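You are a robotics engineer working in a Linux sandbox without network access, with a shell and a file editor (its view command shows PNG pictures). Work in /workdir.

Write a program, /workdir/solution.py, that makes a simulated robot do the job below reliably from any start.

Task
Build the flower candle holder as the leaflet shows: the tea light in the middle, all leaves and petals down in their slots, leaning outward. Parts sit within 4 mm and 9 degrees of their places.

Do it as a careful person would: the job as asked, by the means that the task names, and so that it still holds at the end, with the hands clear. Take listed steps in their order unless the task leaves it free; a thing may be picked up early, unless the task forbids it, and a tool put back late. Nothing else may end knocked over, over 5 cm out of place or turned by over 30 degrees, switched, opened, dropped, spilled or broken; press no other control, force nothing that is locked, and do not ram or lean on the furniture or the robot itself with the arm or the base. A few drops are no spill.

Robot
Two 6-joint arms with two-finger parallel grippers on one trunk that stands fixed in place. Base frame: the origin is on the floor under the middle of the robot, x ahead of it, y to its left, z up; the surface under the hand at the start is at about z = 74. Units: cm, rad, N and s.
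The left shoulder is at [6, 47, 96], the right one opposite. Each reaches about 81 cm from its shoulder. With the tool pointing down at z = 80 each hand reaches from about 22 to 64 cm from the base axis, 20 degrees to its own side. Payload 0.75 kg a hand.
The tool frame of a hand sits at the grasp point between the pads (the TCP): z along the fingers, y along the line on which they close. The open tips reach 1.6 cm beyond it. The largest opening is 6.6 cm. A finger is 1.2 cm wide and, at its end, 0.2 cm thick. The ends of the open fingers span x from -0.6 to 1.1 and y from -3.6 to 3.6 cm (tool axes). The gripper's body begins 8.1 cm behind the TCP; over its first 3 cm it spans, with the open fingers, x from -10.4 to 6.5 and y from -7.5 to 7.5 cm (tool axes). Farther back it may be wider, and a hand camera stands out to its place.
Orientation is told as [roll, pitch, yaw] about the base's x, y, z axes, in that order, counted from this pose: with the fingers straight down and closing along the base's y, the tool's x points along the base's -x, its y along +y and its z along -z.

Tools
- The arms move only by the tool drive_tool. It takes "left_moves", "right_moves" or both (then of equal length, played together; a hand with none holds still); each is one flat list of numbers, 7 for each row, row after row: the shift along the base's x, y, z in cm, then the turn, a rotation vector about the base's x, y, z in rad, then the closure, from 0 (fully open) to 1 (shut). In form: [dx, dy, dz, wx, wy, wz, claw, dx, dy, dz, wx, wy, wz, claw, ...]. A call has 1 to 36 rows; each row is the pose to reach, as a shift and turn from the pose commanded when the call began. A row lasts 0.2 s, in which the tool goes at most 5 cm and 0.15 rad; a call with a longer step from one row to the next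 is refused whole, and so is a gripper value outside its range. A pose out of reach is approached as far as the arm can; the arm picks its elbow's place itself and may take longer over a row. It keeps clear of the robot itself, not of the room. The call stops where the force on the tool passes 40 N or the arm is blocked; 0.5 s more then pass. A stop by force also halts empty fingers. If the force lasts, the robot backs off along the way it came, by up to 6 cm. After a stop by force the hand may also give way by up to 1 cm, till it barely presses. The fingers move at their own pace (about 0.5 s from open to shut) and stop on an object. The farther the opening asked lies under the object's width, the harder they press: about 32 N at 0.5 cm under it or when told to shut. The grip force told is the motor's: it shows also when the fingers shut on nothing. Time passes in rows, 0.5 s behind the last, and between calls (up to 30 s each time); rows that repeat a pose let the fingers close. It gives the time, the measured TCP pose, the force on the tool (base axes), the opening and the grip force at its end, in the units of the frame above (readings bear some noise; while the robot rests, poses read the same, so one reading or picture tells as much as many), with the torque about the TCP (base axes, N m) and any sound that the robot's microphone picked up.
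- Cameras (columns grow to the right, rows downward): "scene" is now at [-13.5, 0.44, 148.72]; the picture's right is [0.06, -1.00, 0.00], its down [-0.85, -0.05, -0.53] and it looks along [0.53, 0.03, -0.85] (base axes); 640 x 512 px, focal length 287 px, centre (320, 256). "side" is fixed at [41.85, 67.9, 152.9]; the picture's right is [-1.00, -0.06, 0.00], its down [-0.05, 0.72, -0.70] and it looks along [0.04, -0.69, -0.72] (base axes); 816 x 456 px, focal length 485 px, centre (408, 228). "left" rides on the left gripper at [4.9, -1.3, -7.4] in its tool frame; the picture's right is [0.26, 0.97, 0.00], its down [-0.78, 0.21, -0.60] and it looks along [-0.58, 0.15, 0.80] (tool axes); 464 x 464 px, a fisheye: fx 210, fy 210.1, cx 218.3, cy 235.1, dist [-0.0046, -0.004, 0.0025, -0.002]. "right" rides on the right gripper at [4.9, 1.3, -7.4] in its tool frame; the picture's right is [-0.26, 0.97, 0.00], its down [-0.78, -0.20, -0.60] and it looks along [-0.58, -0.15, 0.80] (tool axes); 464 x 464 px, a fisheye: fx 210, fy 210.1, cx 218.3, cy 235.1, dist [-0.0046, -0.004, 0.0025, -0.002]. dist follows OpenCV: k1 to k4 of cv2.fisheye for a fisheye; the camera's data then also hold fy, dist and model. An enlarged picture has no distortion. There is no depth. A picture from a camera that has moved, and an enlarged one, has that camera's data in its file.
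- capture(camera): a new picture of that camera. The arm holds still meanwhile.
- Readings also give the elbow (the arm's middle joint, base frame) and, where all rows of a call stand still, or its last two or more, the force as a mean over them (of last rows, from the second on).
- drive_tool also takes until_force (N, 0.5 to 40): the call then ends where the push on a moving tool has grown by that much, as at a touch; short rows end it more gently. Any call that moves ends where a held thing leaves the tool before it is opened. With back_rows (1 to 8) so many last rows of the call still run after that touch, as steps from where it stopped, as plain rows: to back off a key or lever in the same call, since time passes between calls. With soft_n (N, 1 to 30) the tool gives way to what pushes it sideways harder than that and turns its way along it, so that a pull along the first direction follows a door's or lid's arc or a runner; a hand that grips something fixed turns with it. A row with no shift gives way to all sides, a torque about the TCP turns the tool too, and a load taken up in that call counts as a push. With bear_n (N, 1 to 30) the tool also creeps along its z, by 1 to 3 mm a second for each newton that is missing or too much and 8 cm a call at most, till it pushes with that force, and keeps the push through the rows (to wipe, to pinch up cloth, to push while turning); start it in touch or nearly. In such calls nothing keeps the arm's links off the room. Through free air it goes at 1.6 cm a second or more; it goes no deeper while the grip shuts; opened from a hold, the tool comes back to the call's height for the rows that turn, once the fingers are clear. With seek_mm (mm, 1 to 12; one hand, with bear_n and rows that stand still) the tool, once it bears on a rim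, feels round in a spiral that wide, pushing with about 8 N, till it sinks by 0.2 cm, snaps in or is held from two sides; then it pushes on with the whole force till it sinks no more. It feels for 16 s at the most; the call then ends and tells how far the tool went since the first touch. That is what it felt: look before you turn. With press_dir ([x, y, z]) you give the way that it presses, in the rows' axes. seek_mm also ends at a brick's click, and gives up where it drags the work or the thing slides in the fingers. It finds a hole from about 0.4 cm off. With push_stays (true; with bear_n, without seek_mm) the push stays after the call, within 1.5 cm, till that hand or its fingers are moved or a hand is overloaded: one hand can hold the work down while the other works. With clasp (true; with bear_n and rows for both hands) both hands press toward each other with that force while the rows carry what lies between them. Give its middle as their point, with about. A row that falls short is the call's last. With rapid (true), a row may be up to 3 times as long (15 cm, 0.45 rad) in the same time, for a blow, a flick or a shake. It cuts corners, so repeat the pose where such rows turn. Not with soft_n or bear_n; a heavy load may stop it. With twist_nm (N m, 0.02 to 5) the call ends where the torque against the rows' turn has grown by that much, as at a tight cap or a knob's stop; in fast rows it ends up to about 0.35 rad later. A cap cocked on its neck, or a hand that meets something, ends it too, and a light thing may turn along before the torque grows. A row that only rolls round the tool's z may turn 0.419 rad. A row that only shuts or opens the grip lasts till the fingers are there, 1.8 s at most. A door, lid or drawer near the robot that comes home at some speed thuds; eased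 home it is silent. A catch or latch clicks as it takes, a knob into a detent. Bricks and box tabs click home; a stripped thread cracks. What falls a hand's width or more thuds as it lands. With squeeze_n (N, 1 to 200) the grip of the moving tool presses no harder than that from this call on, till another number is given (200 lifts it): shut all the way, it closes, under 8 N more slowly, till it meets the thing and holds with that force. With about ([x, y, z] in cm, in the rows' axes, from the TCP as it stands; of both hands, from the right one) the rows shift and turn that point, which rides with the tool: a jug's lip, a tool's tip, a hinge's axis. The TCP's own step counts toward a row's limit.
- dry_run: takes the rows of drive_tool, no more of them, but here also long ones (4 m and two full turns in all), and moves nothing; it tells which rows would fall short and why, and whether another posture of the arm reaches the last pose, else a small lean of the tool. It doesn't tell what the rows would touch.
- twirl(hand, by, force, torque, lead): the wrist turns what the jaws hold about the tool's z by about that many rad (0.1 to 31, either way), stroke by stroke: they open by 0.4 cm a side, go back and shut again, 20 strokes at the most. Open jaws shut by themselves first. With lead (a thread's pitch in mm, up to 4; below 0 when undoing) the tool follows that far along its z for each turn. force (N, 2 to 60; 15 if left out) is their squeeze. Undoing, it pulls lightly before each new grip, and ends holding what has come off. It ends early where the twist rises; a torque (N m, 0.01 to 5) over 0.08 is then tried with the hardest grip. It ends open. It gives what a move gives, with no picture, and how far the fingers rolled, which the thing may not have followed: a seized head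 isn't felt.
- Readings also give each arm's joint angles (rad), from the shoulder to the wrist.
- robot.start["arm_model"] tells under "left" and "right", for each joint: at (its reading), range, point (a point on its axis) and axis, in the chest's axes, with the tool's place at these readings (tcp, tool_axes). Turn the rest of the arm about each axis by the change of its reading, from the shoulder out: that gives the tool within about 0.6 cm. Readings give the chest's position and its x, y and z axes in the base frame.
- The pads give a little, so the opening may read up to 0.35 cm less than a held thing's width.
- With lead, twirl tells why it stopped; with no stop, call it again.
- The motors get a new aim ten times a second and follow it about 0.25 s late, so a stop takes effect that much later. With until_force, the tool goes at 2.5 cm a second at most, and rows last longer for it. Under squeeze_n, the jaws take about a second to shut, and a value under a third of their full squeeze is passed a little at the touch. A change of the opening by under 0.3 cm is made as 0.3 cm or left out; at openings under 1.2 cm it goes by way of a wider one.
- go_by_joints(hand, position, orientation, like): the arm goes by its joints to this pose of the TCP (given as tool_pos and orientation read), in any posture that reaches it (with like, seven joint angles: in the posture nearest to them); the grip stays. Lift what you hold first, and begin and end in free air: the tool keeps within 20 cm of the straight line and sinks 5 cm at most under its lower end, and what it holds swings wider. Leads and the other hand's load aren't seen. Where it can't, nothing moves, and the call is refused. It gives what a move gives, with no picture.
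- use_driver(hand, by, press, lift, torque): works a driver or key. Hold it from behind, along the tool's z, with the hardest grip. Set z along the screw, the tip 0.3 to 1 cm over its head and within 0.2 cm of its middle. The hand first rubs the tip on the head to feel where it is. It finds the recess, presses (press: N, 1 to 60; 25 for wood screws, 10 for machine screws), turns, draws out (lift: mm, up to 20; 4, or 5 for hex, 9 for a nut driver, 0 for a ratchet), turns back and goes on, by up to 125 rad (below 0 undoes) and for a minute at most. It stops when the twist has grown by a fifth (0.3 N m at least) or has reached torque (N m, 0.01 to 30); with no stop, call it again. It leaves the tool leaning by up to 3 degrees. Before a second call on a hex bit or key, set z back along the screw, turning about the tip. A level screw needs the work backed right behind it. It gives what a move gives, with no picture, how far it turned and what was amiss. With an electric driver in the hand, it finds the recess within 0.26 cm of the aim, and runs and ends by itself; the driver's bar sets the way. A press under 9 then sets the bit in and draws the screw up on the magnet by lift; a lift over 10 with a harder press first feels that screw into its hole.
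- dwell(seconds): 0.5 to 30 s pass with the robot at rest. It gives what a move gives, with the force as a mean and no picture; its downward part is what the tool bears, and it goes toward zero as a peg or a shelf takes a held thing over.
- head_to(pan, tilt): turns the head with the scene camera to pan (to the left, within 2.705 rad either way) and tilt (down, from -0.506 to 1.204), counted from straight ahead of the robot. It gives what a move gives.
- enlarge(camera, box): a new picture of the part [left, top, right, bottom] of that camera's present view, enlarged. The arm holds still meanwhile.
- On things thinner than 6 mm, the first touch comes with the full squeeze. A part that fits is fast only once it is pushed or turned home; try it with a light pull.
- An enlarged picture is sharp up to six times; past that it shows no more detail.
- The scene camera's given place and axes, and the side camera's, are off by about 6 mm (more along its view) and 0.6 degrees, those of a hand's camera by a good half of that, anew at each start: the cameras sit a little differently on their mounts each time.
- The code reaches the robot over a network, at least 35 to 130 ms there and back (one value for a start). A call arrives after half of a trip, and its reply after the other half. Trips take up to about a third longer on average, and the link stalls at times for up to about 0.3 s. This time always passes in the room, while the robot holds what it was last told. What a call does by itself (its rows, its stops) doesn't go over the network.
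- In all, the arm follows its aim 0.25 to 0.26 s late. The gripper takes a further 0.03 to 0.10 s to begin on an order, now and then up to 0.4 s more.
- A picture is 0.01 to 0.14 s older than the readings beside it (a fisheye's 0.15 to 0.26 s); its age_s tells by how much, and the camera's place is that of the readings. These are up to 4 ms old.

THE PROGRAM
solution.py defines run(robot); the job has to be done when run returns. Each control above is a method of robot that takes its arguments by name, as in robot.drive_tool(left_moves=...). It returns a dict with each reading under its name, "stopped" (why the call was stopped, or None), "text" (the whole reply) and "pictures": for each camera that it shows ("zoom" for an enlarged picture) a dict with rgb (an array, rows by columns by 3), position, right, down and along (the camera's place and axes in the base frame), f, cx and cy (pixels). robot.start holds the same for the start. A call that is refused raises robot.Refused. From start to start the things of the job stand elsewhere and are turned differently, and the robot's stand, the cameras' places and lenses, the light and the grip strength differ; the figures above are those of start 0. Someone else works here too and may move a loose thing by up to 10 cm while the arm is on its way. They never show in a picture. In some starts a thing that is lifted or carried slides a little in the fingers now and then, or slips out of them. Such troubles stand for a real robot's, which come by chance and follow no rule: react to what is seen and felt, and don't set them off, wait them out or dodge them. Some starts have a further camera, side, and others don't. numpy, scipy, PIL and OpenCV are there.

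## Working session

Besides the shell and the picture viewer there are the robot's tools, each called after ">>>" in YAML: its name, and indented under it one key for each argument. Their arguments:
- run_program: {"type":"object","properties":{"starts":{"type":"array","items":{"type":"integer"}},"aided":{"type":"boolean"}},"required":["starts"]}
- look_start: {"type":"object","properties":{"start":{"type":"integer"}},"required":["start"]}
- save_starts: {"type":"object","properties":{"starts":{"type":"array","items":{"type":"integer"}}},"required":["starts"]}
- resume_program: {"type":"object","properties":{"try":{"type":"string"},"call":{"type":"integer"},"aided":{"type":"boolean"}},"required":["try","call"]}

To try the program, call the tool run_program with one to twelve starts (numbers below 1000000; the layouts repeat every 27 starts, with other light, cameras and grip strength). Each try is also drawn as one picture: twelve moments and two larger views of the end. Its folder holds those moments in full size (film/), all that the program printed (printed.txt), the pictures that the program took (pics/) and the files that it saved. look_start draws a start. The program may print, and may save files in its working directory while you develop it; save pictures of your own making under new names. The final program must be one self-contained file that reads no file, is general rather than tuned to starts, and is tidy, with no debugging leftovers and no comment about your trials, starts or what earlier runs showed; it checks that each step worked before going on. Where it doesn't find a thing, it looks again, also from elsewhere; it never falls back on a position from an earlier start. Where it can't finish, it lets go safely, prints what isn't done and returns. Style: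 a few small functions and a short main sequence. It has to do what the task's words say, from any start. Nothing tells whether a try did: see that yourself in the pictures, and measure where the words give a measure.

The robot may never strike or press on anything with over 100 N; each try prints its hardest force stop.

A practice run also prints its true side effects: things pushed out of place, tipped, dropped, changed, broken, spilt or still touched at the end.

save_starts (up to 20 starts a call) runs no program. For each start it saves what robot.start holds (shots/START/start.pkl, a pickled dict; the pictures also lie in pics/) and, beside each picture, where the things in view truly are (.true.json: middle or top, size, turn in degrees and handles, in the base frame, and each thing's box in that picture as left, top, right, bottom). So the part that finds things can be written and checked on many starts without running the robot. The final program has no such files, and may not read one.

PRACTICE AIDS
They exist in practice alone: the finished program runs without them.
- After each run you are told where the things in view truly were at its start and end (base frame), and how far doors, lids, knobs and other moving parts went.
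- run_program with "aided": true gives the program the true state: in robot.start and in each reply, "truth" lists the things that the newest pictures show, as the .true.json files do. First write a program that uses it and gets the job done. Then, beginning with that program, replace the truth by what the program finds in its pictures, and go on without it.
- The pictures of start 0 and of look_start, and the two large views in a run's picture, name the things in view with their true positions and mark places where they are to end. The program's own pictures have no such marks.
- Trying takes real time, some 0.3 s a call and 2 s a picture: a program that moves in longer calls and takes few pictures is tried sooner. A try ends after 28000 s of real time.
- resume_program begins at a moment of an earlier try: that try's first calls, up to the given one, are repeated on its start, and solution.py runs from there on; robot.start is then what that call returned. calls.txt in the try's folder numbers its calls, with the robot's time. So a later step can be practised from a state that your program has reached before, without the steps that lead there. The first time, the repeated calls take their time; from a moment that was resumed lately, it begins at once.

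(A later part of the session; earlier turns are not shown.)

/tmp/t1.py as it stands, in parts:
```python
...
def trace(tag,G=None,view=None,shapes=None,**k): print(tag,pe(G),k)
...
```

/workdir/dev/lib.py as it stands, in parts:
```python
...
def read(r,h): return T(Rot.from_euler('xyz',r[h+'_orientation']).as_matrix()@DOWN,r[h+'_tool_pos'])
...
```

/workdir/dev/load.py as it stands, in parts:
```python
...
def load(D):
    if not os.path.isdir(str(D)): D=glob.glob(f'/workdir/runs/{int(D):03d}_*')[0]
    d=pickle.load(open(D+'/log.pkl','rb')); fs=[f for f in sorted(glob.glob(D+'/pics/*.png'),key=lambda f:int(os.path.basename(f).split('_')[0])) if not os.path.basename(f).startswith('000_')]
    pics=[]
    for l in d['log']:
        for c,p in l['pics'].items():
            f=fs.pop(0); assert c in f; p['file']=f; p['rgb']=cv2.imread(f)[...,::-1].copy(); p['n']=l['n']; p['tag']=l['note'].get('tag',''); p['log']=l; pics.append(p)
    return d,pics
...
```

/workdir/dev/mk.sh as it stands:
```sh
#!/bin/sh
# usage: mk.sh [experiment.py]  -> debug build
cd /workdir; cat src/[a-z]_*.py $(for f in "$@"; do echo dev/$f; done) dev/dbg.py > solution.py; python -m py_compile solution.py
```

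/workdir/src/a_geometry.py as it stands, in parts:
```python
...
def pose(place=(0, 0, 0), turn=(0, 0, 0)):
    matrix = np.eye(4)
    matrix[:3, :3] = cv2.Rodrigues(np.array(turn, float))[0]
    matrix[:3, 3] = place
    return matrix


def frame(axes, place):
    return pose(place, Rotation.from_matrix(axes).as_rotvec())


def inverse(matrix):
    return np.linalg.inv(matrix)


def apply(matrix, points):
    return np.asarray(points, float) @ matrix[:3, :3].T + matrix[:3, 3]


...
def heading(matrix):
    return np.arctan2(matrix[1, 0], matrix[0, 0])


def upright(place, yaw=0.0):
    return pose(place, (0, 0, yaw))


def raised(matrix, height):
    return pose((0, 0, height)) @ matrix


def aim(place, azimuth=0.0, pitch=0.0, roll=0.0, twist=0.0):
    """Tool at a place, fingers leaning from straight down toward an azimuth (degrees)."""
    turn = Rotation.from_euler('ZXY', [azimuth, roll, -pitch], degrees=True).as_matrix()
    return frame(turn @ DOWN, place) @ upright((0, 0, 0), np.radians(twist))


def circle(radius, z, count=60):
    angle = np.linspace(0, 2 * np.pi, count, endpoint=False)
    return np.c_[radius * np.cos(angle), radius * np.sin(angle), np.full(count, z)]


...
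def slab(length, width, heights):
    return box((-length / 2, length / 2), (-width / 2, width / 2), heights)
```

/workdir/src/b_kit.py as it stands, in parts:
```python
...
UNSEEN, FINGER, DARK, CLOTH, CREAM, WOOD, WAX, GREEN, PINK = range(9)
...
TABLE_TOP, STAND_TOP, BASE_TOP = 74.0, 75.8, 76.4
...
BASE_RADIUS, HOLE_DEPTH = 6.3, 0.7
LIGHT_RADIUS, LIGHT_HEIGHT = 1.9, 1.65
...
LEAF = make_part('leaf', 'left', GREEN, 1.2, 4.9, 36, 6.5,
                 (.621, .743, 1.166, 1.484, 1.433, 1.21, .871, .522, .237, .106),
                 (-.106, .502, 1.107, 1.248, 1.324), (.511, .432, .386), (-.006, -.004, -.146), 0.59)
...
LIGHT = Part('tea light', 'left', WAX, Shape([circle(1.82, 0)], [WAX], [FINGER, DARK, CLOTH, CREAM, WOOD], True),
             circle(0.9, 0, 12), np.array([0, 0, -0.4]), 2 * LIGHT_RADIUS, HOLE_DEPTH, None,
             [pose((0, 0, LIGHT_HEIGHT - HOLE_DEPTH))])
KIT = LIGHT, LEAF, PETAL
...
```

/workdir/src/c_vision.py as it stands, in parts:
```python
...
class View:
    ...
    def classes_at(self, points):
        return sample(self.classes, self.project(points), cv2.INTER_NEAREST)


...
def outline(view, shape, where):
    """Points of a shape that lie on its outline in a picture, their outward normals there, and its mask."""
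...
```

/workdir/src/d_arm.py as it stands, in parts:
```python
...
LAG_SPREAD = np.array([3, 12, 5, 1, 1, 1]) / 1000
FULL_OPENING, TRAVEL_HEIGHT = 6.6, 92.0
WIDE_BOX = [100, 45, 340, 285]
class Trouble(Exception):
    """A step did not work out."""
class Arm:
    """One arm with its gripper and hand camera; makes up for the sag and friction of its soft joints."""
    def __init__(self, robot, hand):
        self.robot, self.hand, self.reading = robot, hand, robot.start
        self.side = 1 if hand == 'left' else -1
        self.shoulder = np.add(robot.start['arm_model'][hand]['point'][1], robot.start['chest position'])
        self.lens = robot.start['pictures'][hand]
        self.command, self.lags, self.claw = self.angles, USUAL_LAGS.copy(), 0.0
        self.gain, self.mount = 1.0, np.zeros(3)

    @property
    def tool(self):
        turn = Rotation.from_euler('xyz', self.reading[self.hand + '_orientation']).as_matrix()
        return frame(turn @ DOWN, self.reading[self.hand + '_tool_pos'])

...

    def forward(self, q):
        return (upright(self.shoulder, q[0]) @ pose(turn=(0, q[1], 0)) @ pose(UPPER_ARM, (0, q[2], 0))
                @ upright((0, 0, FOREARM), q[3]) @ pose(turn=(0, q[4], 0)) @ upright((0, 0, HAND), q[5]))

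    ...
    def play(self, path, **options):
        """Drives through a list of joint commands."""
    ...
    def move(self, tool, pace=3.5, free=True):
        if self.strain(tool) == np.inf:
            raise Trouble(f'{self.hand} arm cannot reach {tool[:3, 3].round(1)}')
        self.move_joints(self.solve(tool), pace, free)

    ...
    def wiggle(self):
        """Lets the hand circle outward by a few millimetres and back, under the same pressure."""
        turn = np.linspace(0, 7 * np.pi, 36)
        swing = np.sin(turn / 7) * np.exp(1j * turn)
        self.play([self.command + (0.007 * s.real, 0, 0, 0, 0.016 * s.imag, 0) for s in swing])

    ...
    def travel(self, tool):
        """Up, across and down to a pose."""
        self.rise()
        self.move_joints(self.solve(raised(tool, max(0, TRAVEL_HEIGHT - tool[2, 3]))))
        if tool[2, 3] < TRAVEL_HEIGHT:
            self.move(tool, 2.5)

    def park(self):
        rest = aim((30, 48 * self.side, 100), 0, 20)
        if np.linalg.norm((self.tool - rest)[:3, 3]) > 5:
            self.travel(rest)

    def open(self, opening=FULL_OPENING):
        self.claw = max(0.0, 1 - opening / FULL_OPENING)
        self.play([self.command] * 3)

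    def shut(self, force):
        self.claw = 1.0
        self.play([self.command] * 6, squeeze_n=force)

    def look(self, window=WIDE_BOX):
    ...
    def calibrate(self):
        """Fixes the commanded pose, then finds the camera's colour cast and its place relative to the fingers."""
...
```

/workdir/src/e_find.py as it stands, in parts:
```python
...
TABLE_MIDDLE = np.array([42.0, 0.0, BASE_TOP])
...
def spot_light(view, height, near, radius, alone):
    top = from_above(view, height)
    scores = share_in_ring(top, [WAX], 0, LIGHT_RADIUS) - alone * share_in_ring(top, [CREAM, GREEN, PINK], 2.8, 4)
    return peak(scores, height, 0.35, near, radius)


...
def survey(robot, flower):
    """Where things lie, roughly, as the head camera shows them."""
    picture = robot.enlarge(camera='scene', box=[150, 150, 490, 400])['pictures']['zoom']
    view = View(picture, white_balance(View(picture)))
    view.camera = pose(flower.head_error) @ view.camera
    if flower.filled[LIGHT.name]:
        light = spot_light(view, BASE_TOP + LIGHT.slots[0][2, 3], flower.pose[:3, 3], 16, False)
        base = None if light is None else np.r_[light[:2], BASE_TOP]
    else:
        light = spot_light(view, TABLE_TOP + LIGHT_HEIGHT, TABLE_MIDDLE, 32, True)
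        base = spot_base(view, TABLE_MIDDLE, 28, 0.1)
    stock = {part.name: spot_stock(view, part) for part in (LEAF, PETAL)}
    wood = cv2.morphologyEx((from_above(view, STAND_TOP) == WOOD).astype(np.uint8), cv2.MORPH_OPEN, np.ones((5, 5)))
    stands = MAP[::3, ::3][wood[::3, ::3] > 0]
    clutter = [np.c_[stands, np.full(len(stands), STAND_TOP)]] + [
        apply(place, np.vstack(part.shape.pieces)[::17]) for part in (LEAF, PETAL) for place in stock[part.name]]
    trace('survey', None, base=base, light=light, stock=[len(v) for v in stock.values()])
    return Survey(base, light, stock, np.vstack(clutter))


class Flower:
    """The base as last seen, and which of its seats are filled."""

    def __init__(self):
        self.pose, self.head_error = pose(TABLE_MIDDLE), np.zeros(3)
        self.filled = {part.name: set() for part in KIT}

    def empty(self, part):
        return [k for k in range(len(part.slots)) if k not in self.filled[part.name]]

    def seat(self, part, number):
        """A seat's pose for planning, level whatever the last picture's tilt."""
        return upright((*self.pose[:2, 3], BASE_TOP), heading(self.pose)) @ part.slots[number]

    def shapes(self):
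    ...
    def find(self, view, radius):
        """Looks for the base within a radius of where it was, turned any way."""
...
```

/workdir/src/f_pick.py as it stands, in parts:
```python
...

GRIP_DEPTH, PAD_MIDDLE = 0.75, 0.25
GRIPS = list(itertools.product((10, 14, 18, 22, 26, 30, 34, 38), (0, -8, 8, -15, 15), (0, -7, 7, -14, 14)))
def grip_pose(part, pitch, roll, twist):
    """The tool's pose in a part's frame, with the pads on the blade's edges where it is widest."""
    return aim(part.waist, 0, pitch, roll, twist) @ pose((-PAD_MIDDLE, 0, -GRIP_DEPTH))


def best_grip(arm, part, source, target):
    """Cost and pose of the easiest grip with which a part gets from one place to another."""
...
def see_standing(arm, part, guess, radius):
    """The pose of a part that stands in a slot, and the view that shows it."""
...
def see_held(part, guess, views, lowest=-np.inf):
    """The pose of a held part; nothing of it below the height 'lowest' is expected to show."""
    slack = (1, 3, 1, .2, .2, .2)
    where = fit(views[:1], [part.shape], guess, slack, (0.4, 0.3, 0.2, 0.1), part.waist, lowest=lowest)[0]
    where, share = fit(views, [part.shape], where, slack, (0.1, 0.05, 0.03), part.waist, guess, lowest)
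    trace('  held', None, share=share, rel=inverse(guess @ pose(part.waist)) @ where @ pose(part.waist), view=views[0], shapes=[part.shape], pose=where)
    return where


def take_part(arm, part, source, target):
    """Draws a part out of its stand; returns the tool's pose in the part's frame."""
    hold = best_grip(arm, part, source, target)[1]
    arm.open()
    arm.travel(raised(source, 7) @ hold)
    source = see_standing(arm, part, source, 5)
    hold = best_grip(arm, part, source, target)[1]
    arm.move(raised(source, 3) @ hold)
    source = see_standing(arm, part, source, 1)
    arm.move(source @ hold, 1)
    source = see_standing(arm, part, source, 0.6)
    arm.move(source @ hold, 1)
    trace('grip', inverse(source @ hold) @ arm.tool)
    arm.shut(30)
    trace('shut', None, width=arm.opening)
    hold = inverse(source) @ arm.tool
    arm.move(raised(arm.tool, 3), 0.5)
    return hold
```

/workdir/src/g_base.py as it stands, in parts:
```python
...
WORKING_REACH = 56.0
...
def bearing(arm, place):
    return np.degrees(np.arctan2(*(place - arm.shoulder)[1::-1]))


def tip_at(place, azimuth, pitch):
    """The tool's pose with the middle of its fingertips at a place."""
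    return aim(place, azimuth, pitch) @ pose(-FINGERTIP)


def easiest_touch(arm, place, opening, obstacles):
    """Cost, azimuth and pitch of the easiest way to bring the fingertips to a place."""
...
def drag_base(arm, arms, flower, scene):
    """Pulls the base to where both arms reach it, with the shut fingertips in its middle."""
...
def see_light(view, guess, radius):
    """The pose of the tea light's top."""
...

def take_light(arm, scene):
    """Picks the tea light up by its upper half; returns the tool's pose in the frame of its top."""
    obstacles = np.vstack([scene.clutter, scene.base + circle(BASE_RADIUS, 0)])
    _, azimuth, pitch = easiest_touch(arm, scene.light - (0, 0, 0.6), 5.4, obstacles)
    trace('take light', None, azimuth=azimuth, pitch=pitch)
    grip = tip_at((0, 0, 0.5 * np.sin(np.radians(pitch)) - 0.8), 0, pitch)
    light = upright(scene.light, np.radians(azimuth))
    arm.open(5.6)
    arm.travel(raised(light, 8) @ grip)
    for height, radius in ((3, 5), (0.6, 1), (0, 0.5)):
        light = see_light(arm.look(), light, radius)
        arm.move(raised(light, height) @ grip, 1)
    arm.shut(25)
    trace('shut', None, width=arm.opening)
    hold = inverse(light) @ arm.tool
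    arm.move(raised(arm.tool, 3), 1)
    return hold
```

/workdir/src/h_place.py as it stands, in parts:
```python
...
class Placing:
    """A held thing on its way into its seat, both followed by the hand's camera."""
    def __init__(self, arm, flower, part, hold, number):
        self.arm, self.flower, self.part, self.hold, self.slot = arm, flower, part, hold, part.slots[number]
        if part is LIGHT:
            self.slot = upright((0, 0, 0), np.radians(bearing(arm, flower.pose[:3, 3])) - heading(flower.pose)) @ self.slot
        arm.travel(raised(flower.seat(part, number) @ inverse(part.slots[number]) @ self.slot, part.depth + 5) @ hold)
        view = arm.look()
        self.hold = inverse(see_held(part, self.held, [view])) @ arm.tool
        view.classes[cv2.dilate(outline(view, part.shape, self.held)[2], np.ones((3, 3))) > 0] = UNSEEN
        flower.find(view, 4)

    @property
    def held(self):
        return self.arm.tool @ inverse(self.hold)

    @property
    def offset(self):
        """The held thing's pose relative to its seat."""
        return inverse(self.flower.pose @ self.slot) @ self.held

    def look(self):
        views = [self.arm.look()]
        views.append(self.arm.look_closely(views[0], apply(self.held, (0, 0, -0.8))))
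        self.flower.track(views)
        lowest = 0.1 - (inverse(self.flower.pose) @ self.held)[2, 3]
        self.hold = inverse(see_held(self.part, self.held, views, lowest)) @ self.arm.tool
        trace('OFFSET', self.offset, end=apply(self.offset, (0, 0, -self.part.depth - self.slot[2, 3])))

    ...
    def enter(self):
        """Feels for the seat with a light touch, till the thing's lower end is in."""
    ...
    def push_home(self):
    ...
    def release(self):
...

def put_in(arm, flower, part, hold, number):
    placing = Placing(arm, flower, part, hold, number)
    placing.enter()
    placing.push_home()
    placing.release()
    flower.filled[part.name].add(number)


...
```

View /tmp/m.png

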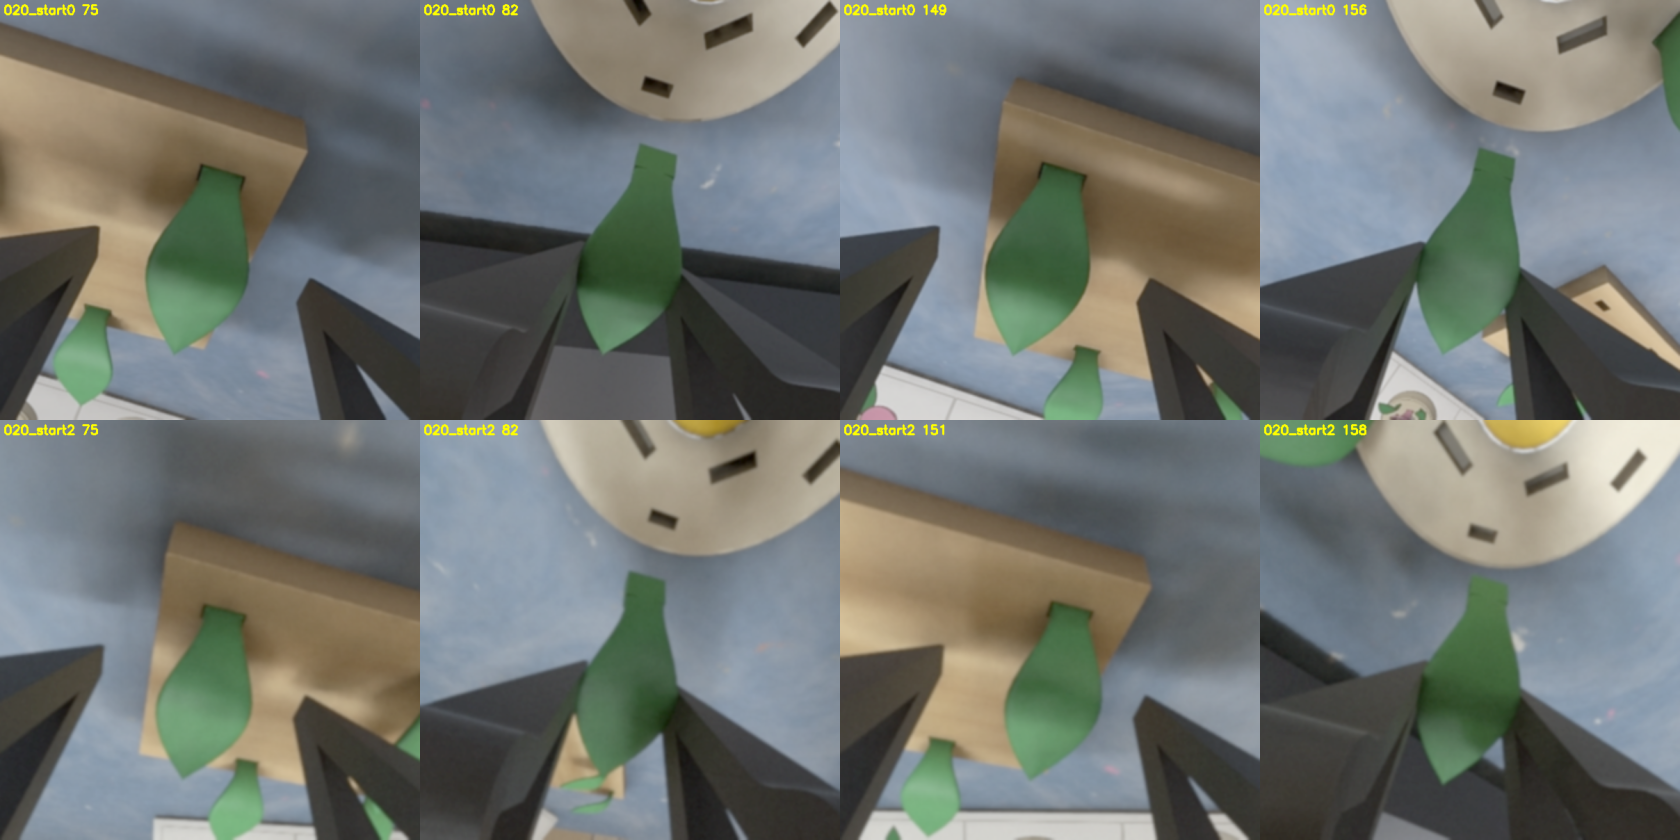

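```bash
cd /workdir/dev; python - <<'E'
import pickle,numpy as np
for D,a,b in (('020_start2',225,233),('020_start3',19,24)):
    d=pickle.load(open('../runs/'+D+'/log.pkl','rb'))
    for l in d['log'][a-1:b]:
        r=l['reply']; mv=l['args'].get('left_moves')
        print(l['n'],l['call'],len(mv)//7 if mv else '',r.get('clock'),r.get('left_tool_pos'),r.get('left_orientation'),r.get('left_force'),r.get('left_width'),r.get('left_finger_force'),r.get('stopped'),r.get('heard'))
    print(d['log'][-1]['reply']['text'][:900])
    print([k for k in d['log'][-1]['reply']])
E
cat ../runs/020_start2/printed.txt | tail -5
```

```text
225 enlarge  None None None None None None None None
226 drive_tool 5 345.7 [54.72, 32.56, 78.74] [-0.014, -0.312, -0.115] [-2.6, -0.1, -0.9] 6.6 0.0 None None
227 drive_tool 6 347.8 [54.75, 32.6, 78.77] [-0.012, -0.314, -0.117] [0.8, -0.5, 0.1] 2.7 32.9 None None
228 drive_tool 11 350.6 [54.58, 32.8, 81.24] [-0.009, -0.305, -0.115] [-0.5, 0.4, -1.1] 2.64 33.5 None None
229 drive_tool 9 353.0 [54.53, 32.9, 92.15] [-0.009, -0.307, -0.112] [4.2, -1.0, -0.3] 2.61 33.2 None None
230 drive_tool 15 356.5 [41.04, 0.82, 91.84] [0.005, -0.375, -0.037] [1.1, -1.9, -0.1] 0.21 32.9 None None
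231 drive_tool 7 358.5 [40.79, 0.72, 86.34] [-0.003, -0.386, -0.035] [2.4, -5.0, 1.5] 0.0 26.2 stopped in row 6 (left hand): the held thing left the tool; the commanded pose is now the measured one None
clock: 358.5
left_tool_pos: [40.79, 0.72, 86.34]
left_orientation: [-0.003, -0.386, -0.035]
left_force: [2.4, -5.0, 1.5]
left_torque: [0.16, 0.07, 0.07]
left_width: 0.0
left_finger_force: 26.2
left_joint angles: [1.035, 0.752, 0.0, 1.122, -0.365, 1.077, 1.141]
left_elbow: [18.69, 25.6, 113.8]
right_tool_pos: [29.84, -48.02, 100.45]
right_orientation: [0.001, -0.37, 0.004]
right_force: [-0.3, -0.5, 0.0]
right_torque: [0.02, -0.01, -0.01]
right_width: 1.02
right_finger_force: 0.0
right_joint angles: [-0.065, -0.634, 0.0, 2.36, 0.03, 1.047, -0.08]
right_elbow: [-6.9, -46.2, 123.7]
left joints allow a turn about the tool's z of: [4.189, -1.92]
chest position: [0.0, 0.01, 96.0]
chest axes: [[1.0, 0.0, 0.0], [0.0, 1.0, 0.0], [0.0, 0.0, 1.0]]
head pan, tilt: [-0.002, 0.902]
stopped in row 6 (left hand): the held thing left the tool; the commanded pose is now the measured one
['stopped', 'text', 'clock', 'left_tool_pos', 'left_orientation', 'left_force', 'left_torque', 'left_width', 'left_finger_force', 'left_joint angles', 'left_elbow', 'right_tool_pos', 'right_orientation', 'right_force', 'right_torque', 'right_width', 'right_finger_force', 'right_joint angles', 'right_elbow', "left joints allow a turn about the tool's z of", 'chest position', 'chest axes', 'head pan, tilt', 'stopped in row 6 (left hand)', 'truth']
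19 drive_tool 5 29.7 [38.96, 14.29, 76.66] [0.038, -0.075, -0.752] [-0.5, 0.5, 0.2] 5.6 0.1 None None
20 drive_tool 6 31.6 [38.97, 14.28, 76.68] [0.039, -0.075, -0.754] [-0.8, 0.9, 1.0] 3.68 27.5 None None
21 drive_tool 8 33.8 [38.93, 14.34, 79.48] [0.04, -0.072, -0.75] [2.6, -2.9, -0.8] 3.68 26.6 None None
22 drive_tool 10 36.4 [38.83, 14.32, 91.91] [0.04, -0.07, -0.75] [1.6, -2.7, 0.3] 3.68 27.1 None None
23 drive_tool 18 40.7 [29.91, 48.03, 100.65] [0.005, -0.374, 0.002] [-1.9, 1.3, -0.1] 0.0 21.2 stopped in row 18 (left hand): the held thing left the tool; the commanded pose is now the measured one thud
clock: 40.7
left_tool_pos: [29.91, 48.03, 100.65]
left_orientation: [0.005, -0.374, 0.002]
left_force: [-1.9, 1.3, -0.1]
left_torque: [0.0, -0.02, 0.01]
left_width: 0.0
left_finger_force: 21.2
left_joint angles: [-0.054, -0.635, 0.0, 2.354, 0.016, 1.051, -0.058]
left_elbow: [-7.0, 46.28, 123.69]
right_tool_pos: [29.96, -48.02, 100.73]
right_orientation: [-0.002, -0.375, 0.003]
right_force: [-1.8, -0.4, -1.0]
right_torque: [-0.02, -0.1, 0.03]
right_width: 6.61
right_finger_force: 0.0
right_joint angles: [-0.061, -0.635, 0.0, 2.353, 0.026, 1.051, -0.073]
right_elbow: [-7.01, -46.21, 123.7]
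left joints allow a turn about the tool's z of: [2.967, -2.967]
chest position: [-0.01, 0.01, 96.0]
chest axes: [[1.0, 0.0, 0.0], [0.0, 1.0, 0.0], [0.0, 0.0, 1.0]]
head pan, tilt: [-0.002, 0.902]
heard: thud
stopped in row 18 (left hand): the held thing left the tool; the commanded pose is now the measur
['stopped', 'text', 'clock', 'left_tool_pos', 'left_orientation', 'left_force', 'left_torque', 'left_width', 'left_finger_force', 'left_joint angles', 'left_elbow', 'right_tool_pos', 'right_orientation', 'right_force', 'right_torque', 'right_width', 'right_finger_force', 'right_joint angles', 'right_elbow', "left joints allow a turn about the tool's z of", 'chest position', 'chest axes', 'head pan, tilt', 'heard', 'stopped in row 18 (left hand)', 'truth']
  File "solution.py", line 373, in play
    raise Trouble(f"{self.hand} arm stopped: {self.reading['stopped']}")
<run_path>.Trouble: left arm stopped: stopped in row 6 (left hand): the held thing left the tool; the commanded pose is now the measured one

calls 231 pictures 83 clock [358.5] cpu 9
```

```bash
cd /workdir; cat > dev/e_pad.py <<'E'
def run(robot):
    left, right = arms = Arm(robot, 'left'), Arm(robot, 'right')
    flower = Flower()
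    robot.head_to(pan=0, tilt=0.9)
    for arm in arms:
        arm.calibrate(); trace('mount',None,mount=arm.mount,f=arm.lens['f'])
        arm.park()
    scene = survey(robot, flower)
    arm=left; part=LEAF
    source=min(scene.parts['leaf'],key=lambda p:p[0,3])
    hold=grip_pose(part,22,0,0)
    arm.travel(raised(source, 7) @ hold)
    source = see_standing(arm, part, source, 5)
    arm.move(raised(source, 3) @ hold)
    source = see_standing(arm, part, source, 1)
    for x,z,F in [(.25,z,30) for z in (1.25,1.0,.75,.5,.25,0,-.4)]+[(x,.75,30) for x in (-.5,-.15,.65,1.0)]+[(.25,.75,F) for F in (5,10,20)]:
        hold=aim(part.waist,0,22)@pose((-x,0,-z))
        arm.move(source @ hold, 1)
        source = see_standing(arm, part, source, 0.6)
        arm.move(source @ hold, 1)
        source = see_standing(arm, part, source, 0.6)
        before=apply(inverse(arm.tool)@source,part.waist)
        arm.shut(F); w=arm.opening
        arm.play([arm.command]*15)
        s2=see_standing(arm, part, source, 0.6)
        trace('PAD',None,x=x,z=z,F=F,before=before,after=apply(inverse(arm.tool)@s2,part.waist),w=w,w2=arm.opening,ff=arm.reading['left_finger_force'])
        arm.open(5)
E
dev/mk.sh e_pad.py
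```

```text
(no output)
```

>>> run_program:
  starts: [2,0]
  aided: true

```text
start 2: the program ran to its end; ended at 173 s after 127 calls; force stops 0; side effects: none; picture: runs/021_start2/film.png
truly, at the start (base frame, cm): flower base middle [48.2, -3.1, 75.2], turned -61.0 degrees; yellow tea light middle [51.2, 13.3, 74.7], turned -68.0 degrees; clay leaf middle [46.7, 36.4, 77.0], turned -98.0 degrees; clay leaf middle [45.5, 28.5, 77.0], turned -98.0 degrees; clay leaf middle [44.4, 20.6, 77.0], turned -98.0 degrees; clay leaf middle [55.0, 31.2, 77.0], turned -98.0 degrees; clay leaf middle [53.9, 23.3, 77.0], turned -98.0 degrees; clay petal middle [46.6, -18.0, 77.8], turned -80.0 degrees; clay petal middle [47.9, -25.9, 77.9], turned -80.0 degrees; clay petal middle [49.3, -33.8, 77.8], turned -80.0 degrees; clay petal middle [56.1, -20.4, 77.8], turned -80.0 degrees; clay petal middle [57.5, -28.3, 77.8], turned -80.0 degrees; leaf stand middle [47.7, 28.2, 74.9], turned -98.0 degrees; petal stand middle [50.3, -25.5, 74.9], turned -80.0 degrees
truly, at the end (base frame, cm): flower base middle [48.2, -3.1, 75.2], turned -61.0 degrees; yellow tea light middle [51.2, 13.3, 74.7], turned -68.0 degrees; clay leaf middle [46.7, 36.3, 77.0], turned -97.0 degrees; clay leaf middle [45.6, 28.4, 77.0], turned -97.0 degrees; clay leaf middle [44.6, 20.5, 77.0], turned -97.0 degrees; clay leaf middle [55.1, 31.2, 77.0], turned -97.0 degrees; clay leaf middle [54.0, 23.2, 77.0], turned -97.0 degrees; clay petal middle [46.6, -18.0, 77.8], turned -80.0 degrees; clay petal middle [47.9, -25.9, 77.9], turned -80.0 degrees; clay petal middle [49.3, -33.8, 77.8], turned -80.0 degrees; clay petal middle [56.1, -20.4, 77.8], turned -80.0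 degrees; clay petal middle [57.5, -28.3, 77.8], turned -80.0 degrees; leaf stand middle [47.9, 28.1, 74.9], turned -97.0 degrees; leaflet middle [74.1, 39.9, 87.3], turned -77.0 degrees; petal stand middle [50.3, -25.5, 74.9], turned -80.0 degrees
calls 127 pictures 47 clock [173.4] cpu 4

start 0: the program ran to its end; ended at 173 s after 127 calls; force stops 0; side effects: none; picture: runs/021_start0/film.png
truly, at the start (base frame, cm): flower base middle [50.5, -2.2, 75.2], turned -96.0 degrees; yellow tea light middle [36.7, -0.3, 74.7], turned -90.0 degrees; clay leaf middle [44.0, 34.1, 77.0], turned -89.0 degrees; clay leaf middle [44.2, 26.1, 77.0], turned -89.0 degrees; clay leaf middle [44.4, 18.1, 77.0], turned -89.0 degrees; clay leaf middle [53.1, 30.3, 77.0], turned -89.0 degrees; clay leaf middle [53.3, 22.3, 77.0], turned -89.0 degrees; clay petal middle [59.5, -15.7, 77.8], turned -117.0 degrees; clay petal middle [55.9, -22.9, 77.9], turned -117.0 degrees; clay petal middle [52.3, -30.0, 77.8], turned -117.0 degrees; clay petal middle [65.8, -23.4, 77.8], turned -117.0 degrees; clay petal middle [62.2, -30.5, 77.8], turned -117.0 degrees; leaf stand middle [46.5, 26.1, 74.9], turned -89.0 degrees
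truly, at the end (base frame, cm): flower base middle [50.5, -2.2, 75.2], turned -96.0 degrees; yellow tea light middle [36.7, -0.3, 74.7], turned -90.0 degrees; clay leaf middle [44.2, 33.9, 77.0], turned -89.0 degrees; clay leaf middle [44.3, 26.1, 77.0], turned -89.0 degrees; clay leaf middle [44.5, 18.1, 77.0], turned -89.0 degrees; clay leaf middle [53.2, 30.2, 77.0], turned -89.0 degrees; clay leaf middle [53.4, 22.2, 77.0], turned -89.0 degrees; clay petal middle [59.5, -15.7, 77.8], turned -117.0 degrees; clay petal middle [55.9, -22.9, 77.9], turned -117.0 degrees; clay petal middle [52.3, -30.0, 77.8], turned -117.0 degrees; clay petal middle [65.8, -23.4, 77.8], turned -117.0 degrees; clay petal middle [62.2, -30.5, 77.8], turned -117.0 degrees; leaf stand middle [46.5, 26.1, 74.9], turned -89.0 degrees; leaflet middle [75.7, 19.6, 87.3], turned -105.0 degrees; petal stand middle [58.0, -23.9, 74.9], turned -117.0 degrees
calls 127 pictures 47 clock [173.0] cpu 4
```

```bash
cd /workdir; grep -h -E "PAD|mount" runs/021_start2/trace.txt runs/021_start0/trace.txt
```

```text
4 mount  mount=[-0.08 -0.13 -0.49] f=210.00
8 mount  mount=[-0.1   0.46 -0.39] f=210.00
22 PAD  x=0.25 z=1.25 F=30 before=[ 0.27 -0.16  1.16] after=[0.27 0.03 1.17] w=2.79 w2=2.79 ff=33.00
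30 PAD  x=0.25 z=1.00 F=30 before=[ 0.23 -0.06  0.99] after=[ 0.26 -0.02  0.98] w=2.79 w2=2.79 ff=32.90
38 PAD  x=0.25 z=0.75 F=30 before=[ 0.25 -0.16  0.73] after=[ 0.21 -0.04  0.66] w=2.79 w2=2.70 ff=29.50
46 PAD  x=0.25 z=0.50 F=30 before=[ 0.31 -0.    0.51] after=[ 0.35 -0.01  0.44] w=2.64 w2=2.64 ff=32.90
54 PAD  x=0.25 z=0.25 F=30 before=[0.35 0.12 0.23] after=[0.42 0.02 0.18] w=2.58 w2=2.58 ff=32.70
62 PAD  x=0.25 z=0 F=30 before=[ 0.28 -0.04 -0.09] after=[ 0.32  0.03 -0.12] w=2.49 w2=2.49 ff=33.10
70 PAD  x=0.25 z=-0.40 F=30 before=[ 0.25  0.04 -0.45] after=[ 0.35  0.01 -0.49] w=2.43 w2=2.43 ff=33.10
78 PAD  x=-0.50 z=0.75 F=30 before=[-0.57 -0.04  0.69] after=[-0.54 -0.03  0.67] w=2.79 w2=2.79 ff=33.40
86 PAD  x=-0.15 z=0.75 F=30 before=[-0.14 -0.01  0.82] after=[-0.04 -0.    0.8 ] w=2.79 w2=2.79 ff=32.90
94 PAD  x=0.65 z=0.75 F=30 before=[ 0.7  -0.02  0.75] after=[ 0.71 -0.01  0.75] w=2.79 w2=2.79 ff=33.00
102 PAD  x=1.00 z=0.75 F=30 before=[ 1.08 -0.01  0.72] after=[1.12 0.   0.66] w=2.79 w2=2.79 ff=32.80
110 PAD  x=0.25 z=0.75 F=5 before=[0.32 0.09 0.78] after=[0.4  0.05 0.75] w=2.91 w2=2.91 ff=4.30
118 PAD  x=0.25 z=0.75 F=10 before=[0.36 0.08 0.82] after=[0.35 0.04 0.8 ] w=2.88 w2=2.88 ff=10.30
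126 PAD  x=0.25 z=0.75 F=20 before=[ 0.18 -0.01  0.75] after=[ 0.22 -0.01  0.74] w=2.82 w2=2.82 ff=19.00
4 mount  mount=[-0.09 -0.26 -0.07] f=210.00
8 mount  mount=[-0.42 -0.1  -0.04] f=210.00
22 PAD  x=0.25 z=1.25 F=30 before=[0.18 0.06 1.17] after=[0.22 0.01 1.17] w=2.78 w2=2.78 ff=32.30
30 PAD  x=0.25 z=1.00 F=30 before=[0.09 0.08 0.97] after=[0.11 0.01 0.96] w=2.78 w2=2.78 ff=31.90
38 PAD  x=0.25 z=0.75 F=30 before=[ 0.36 -0.06  0.9 ] after=[ 0.34 -0.04  0.93] w=2.81 w2=2.81 ff=31.60
46 PAD  x=0.25 z=0.50 F=30 before=[0.25 0.06 0.55] after=[0.31 0.05 0.32] w=2.70 w2=2.70 ff=31.90
54 PAD  x=0.25 z=0.25 F=30 before=[0.1  0.04 0.29] after=[0.25 0.02 0.24] w=2.65 w2=2.65 ff=32.10
62 PAD  x=0.25 z=0 F=30 before=[ 0.33  0.07 -0.02] after=[0.25 0.02 0.03] w=2.57 w2=2.57 ff=31.80
70 PAD  x=0.25 z=-0.40 F=30 before=[ 0.14  0.02 -0.44] after=[ 0.22  0.02 -0.43] w=2.44 w2=2.44 ff=31.40
78 PAD  x=-0.50 z=0.75 F=30 before=[-0.6   0.01  0.7 ] after=[-0.67 -0.03  0.68] w=2.76 w2=2.76 ff=31.70
86 PAD  x=-0.15 z=0.75 F=30 before=[-0.06 -0.02  0.81] after=[-0.04 -0.02  0.76] w=2.81 w2=2.81 ff=32.10
94 PAD  x=0.65 z=0.75 F=30 before=[ 0.66 -0.02  0.8 ] after=[ 0.71 -0.04  0.75] w=2.81 w2=2.81 ff=32.40
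102 PAD  x=1.00 z=0.75 F=30 before=[ 1.2  -0.06  0.83] after=[1.2  0.   0.82] w=2.78 w2=2.78 ff=32.00
110 PAD  x=0.25 z=0.75 F=5 before=[ 0.23 -0.08  0.74] after=[ 0.23 -0.04  0.81] w=2.91 w2=2.91 ff=3.70
118 PAD  x=0.25 z=0.75 F=10 before=[0.39 0.13 0.78] after=[ 0.47 -0.01  0.7 ] w=2.89 w2=2.89 ff=9.30
126 PAD  x=0.25 z=0.75 F=20 before=[0.42 0.07 0.81] after=[ 0.5  -0.03  0.68] w=2.81 w2=2.81 ff=18.20
```

```bash
cd /workdir
python - <<'E'
import re
p='/workdir/src/f_pick.py'; s=open(p).read()
s=s.replace("GRIP_DEPTH, PAD_MIDDLE = 0.75, 0.25","GRIP_DEPTH, PAD_MIDDLE = 1.1, 0.25")
s=s.replace("""view=views[0], shapes=[part.shape], pose=where)
    return where
""","""view=views[0], shapes=[part.shape], pose=where)
    if share < 0.3:
        raise Trouble(f'the {part.name} has shifted in the fingers')
    return where
""")
s=s[:s.index("def take_part")]+'''def close_in(arm, see, where, hold):
    """Brings the open fingers round a thing, looking again after every move; returns where the thing is."""
    for height, radius in ((3, 1.5), (0, 0.6), (0, 0.6), (0, 0.6)):
        arm.move(raised(where, height) @ hold, 1.5 if height else 1)
        where = see(where, radius)
        if np.abs(inverse(where @ hold) @ arm.tool)[:3, 3].max() < 0.15:
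            break
    trace('grip', inverse(where @ hold) @ arm.tool)
    return where


def draw_out(arm, part):
    """Sets a gripped part straight in its slot, where it would jam otherwise, and lifts it clear."""
    slot, tab = arm.held @ pose((0, 0, -0.6)), slab(0.1, part.tab - 0.5, (-0.7, -1.0))
    for lean in (-3, -5, -1, -4):
        straight = slot @ pose(turn=(0, np.radians(lean), 0)) @ pose((0, 0, 0.6)) @ arm.hold
        arm.move(straight, 0.3, free=False)
        arm.move(raised(straight, 2.5), 0.4, free=False)
        for _ in range(2):
            trace('lift', None, rise=arm.tool[2, 3] - straight[2, 3], width=arm.opening)
            if np.mean(arm.look().classes_at(apply(arm.held, tab)) == part.colour) > 0.7:
                return
            trace('jam')
            arm.wiggle()
    arm.move(straight, 0.3)
    arm.open()
    raise Trouble(f'the {part.name} is stuck in its stand')


def take_part(arm, part, source, target):
    """Takes a part from its stand with a grip that suits its seat."""
    def see(guess, radius):
        return see_standing(arm, part, guess, radius)

    arm.open()
    arm.travel(raised(source, 7) @ best_grip(arm, part, source, target)[1])
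    source = see(source, 5)
    arm.grasp(part, close_in(arm, see, source, best_grip(arm, part, source, target)[1]))
    draw_out(arm, part)
'''
open(p,'w').write(s)

p='/workdir/src/d_arm.py'; s=open(p).read()
s=s.replace("        self.gain, self.mount = 1.0, np.zeros(3)\n","        self.gain, self.mount = 1.0, np.zeros(3)\n        self.hold = None\n")
s=s.replace('''    def forward(self, q):''','''    @property
    def held(self):
        """The pose of the thing in the fingers; 'hold' is the tool's pose in that thing's frame."""
        return self.tool @ inverse(self.hold)

    def forward(self, q):''')
s=s.replace("        self.claw = max(0.0, 1 - opening / FULL_OPENING)\n","        self.claw, self.hold = max(0.0, 1 - opening / FULL_OPENING), None\n")
s=s.replace('''    def shut(self, force):
        self.claw = 1.0
        self.play([self.command] * 6, squeeze_n=force)
''','''    def grasp(self, part, where):
        """Shuts the fingers on a thing and checks that they have it by its whole width."""
        self.claw = 1.0
        self.play([self.command] * 6, squeeze_n=SQUEEZE)
        trace('shut', None, width=self.opening)
        if not part.width - 0.28 < self.opening < part.width + 0.1:
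            self.open()
            raise Trouble(f'the fingers have missed the {part.name}')
        self.hold = inverse(where) @ self.tool
''')
s=s.replace("FULL_OPENING, TRAVEL_HEIGHT = 6.6, 92.0","FULL_OPENING, SQUEEZE, TRAVEL_HEIGHT = 6.6, 30, 90.0")
s=s.replace("rest = aim((30, 48 * self.side, 100), 0, 20)","rest = aim((32, 48 * self.side, TRAVEL_HEIGHT), 0, 20)")
open(p,'w').write(s)

p='/workdir/src/g_base.py'; s=open(p).read()
s=s[:s.index("def take_light")]+'''def take_light(arm, scene):
    """Picks the tea light up by its upper half."""
    def see(guess, radius):
        return see_light(arm.look(), guess, radius)

    obstacles = np.vstack([scene.clutter, scene.base + circle(BASE_RADIUS, 0)])
    _, azimuth, pitch = easiest_touch(arm, scene.light - (0, 0, 0.6), 5.4, obstacles)
    trace('take light', None, azimuth=azimuth, pitch=pitch)
    hold = tip_at((0, 0, 0.5 * np.sin(np.radians(pitch)) - 0.8), 0, pitch)
    light = upright(scene.light, np.radians(azimuth))
    arm.open(5.6)
    arm.travel(raised(light, 8) @ hold)
    arm.grasp(LIGHT, close_in(arm, see, see(light, 5), hold))
    arm.move(raised(arm.tool, 3), 1)
'''
open(p,'w').write(s)

p='/workdir/src/h_place.py'; s=open(p).read()
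s=s[:s.index("def put_in")]
a=s.index("    def __init__"); b=s.index("    @property\n    def offset")
s=s[:a]+'''    def __init__(self, arm, flower, part, number):
        self.arm, self.flower, self.part, self.slot = arm, flower, part, part.slots[number]
        if part is LIGHT:
            self.slot = upright(self.slot[:3, 3], np.radians(bearing(arm, flower.pose[:3, 3])) - heading(flower.pose))
        arm.travel(raised(flower.level @ self.slot, part.depth + 5) @ arm.hold)
        view = arm.look()
        arm.hold = inverse(see_held(part, arm.held, [view])) @ arm.tool
        view.classes[cv2.dilate(outline(view, part.shape, arm.held)[2], np.ones((3, 3))) > 0] = UNSEEN
        flower.find(view, 4)

'''+s[b:]
s=s.replace("self.held","self.arm.held").replace("self.hold","self.arm.hold")
open(p,'w').write(s.rstrip()+'\n')

p='/workdir/src/e_find.py'; s=open(p).read()
s=s.replace('''    def seat(self, part, number):
        """A seat's pose for planning, level whatever the last picture's tilt."""
        return upright((*self.pose[:2, 3], BASE_TOP), heading(self.pose)) @ part.slots[number]
''','''    @property
    def level(self):
        """The base's pose for planning, flat on the table whatever the last picture's tilt."""
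        return upright((*self.pose[:2, 3], BASE_TOP), heading(self.pose))
''')
s=s.replace("light = spot_light(view, TABLE_TOP + LIGHT_HEIGHT, TABLE_MIDDLE, 32, True)","light = spot_light(view, TABLE_TOP + LIGHT_HEIGHT, TABLE_MIDDLE, 52, True)")
open(p,'w').write(s)
E
cat > src/z_main.py <<'E'

# ---------------------------------------------------------------- the job

def choose(arm, part, sources, flower):
    """The next part to take, front row first, and the slot that leaves the easiest moves for all."""
    numbers = flower.empty(part)
    costs = np.array([[min(99, best_grip(arm, part, source, flower.level @ part.slots[k])[0]) for k in numbers]
                      for source in sources])
    row, column = min(zip(*linear_sum_assignment(costs)), key=lambda pair: sources[pair[0]][0, 3])
    trace('=====', None, part=part.name, cost=costs[row, column], number=numbers[column])
    return sources[row], numbers[column]


def add_part(robot, arms, flower, part):
    left, right = arms
    arm = left if part.hand == 'left' else right
    for each in arms:
        each.park()
    scene = survey(robot, flower)
    if scene.base is None:
        raise Trouble('the base is not in view')
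    if np.linalg.norm((scene.base - flower.pose[:3, 3])[:2]) > 3:
        flower.pose = upright(scene.base, heading(flower.pose))
    if arm.hold is None:
        if part is LIGHT:
            if scene.light is None:
                raise Trouble('the tea light is not in view')
            flower.next = 0
            take_light(arm, scene)
        else:
            if not scene.parts[part.name]:
                LOST.append(part.name)
                raise Trouble(f'no {part.name} in view')
            source, flower.next = choose(arm, part, scene.parts[part.name], flower)
            take_part(arm, part, source, flower.level @ part.slots[flower.next])
    if part is LIGHT and max(np.linalg.norm((scene.base - each.shoulder)[:2]) for each in arms) > WORKING_REACH + 1.5:
        left.park()
        drag_base(right, arms, flower, scene)
        return
    placing = Placing(arm, flower, part, flower.next)
    placing.enter()
    placing.push_home()
    flower.filled[part.name].add(flower.next)
    placing.release()

LOST=[]
def run(robot):
    arms = Arm(robot, 'left'), Arm(robot, 'right')
    flower = Flower()
    robot.head_to(pan=0, tilt=0.9)
    for arm in arms:
        arm.calibrate()
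        arm.park()
    troubles = 0
    for part in KIT:
        while flower.empty(part) and troubles < 8 and part.name not in LOST:
            try:
                add_part(robot, arms, flower, part)
            except Trouble as trouble:
                troubles += 1
                trace('TROUBLE', None, why=str(trouble)[:90])
                for arm in arms:
                    if arm.hold is not None and arm.opening < part.width - 0.6:
                        arm.open()
    for arm in arms:
        arm.park()
E
cat > dev/summ.py <<'E'
# summ.py RUN : one line per start
import glob,sys,re
for R in sys.argv[1:]:
  for D in sorted(glob.glob(f'/workdir/runs/{int(R):03d}_*')):
    L=open(D+'/trace.txt').read().splitlines(); cur=''
    for l in L:
        if len(l.split())<2 or not l[0].isdigit(): continue
        n,tag=l.split()[:2]
        if tag=='=====': cur+=' |'+n+l.split('part=')[1][0].upper()
        elif tag=='wiggle': cur+='w'
        elif tag=='push': cur+='p'
        elif tag=='jam': cur+='J'
        elif tag=='drag': cur+='D'
        elif tag=='OFFSET': cur+='.'
        elif tag=='SEATED': cur+='S'
        elif tag=='TROUBLE': cur+=f' <{n} {l.split("why=")[-1]}> '
    print(D.split('/')[-1],cur.replace('...p.S','+').replace('...p.p.S','+2'))
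E
dev/mk.sh
```

```text
(no output)
```

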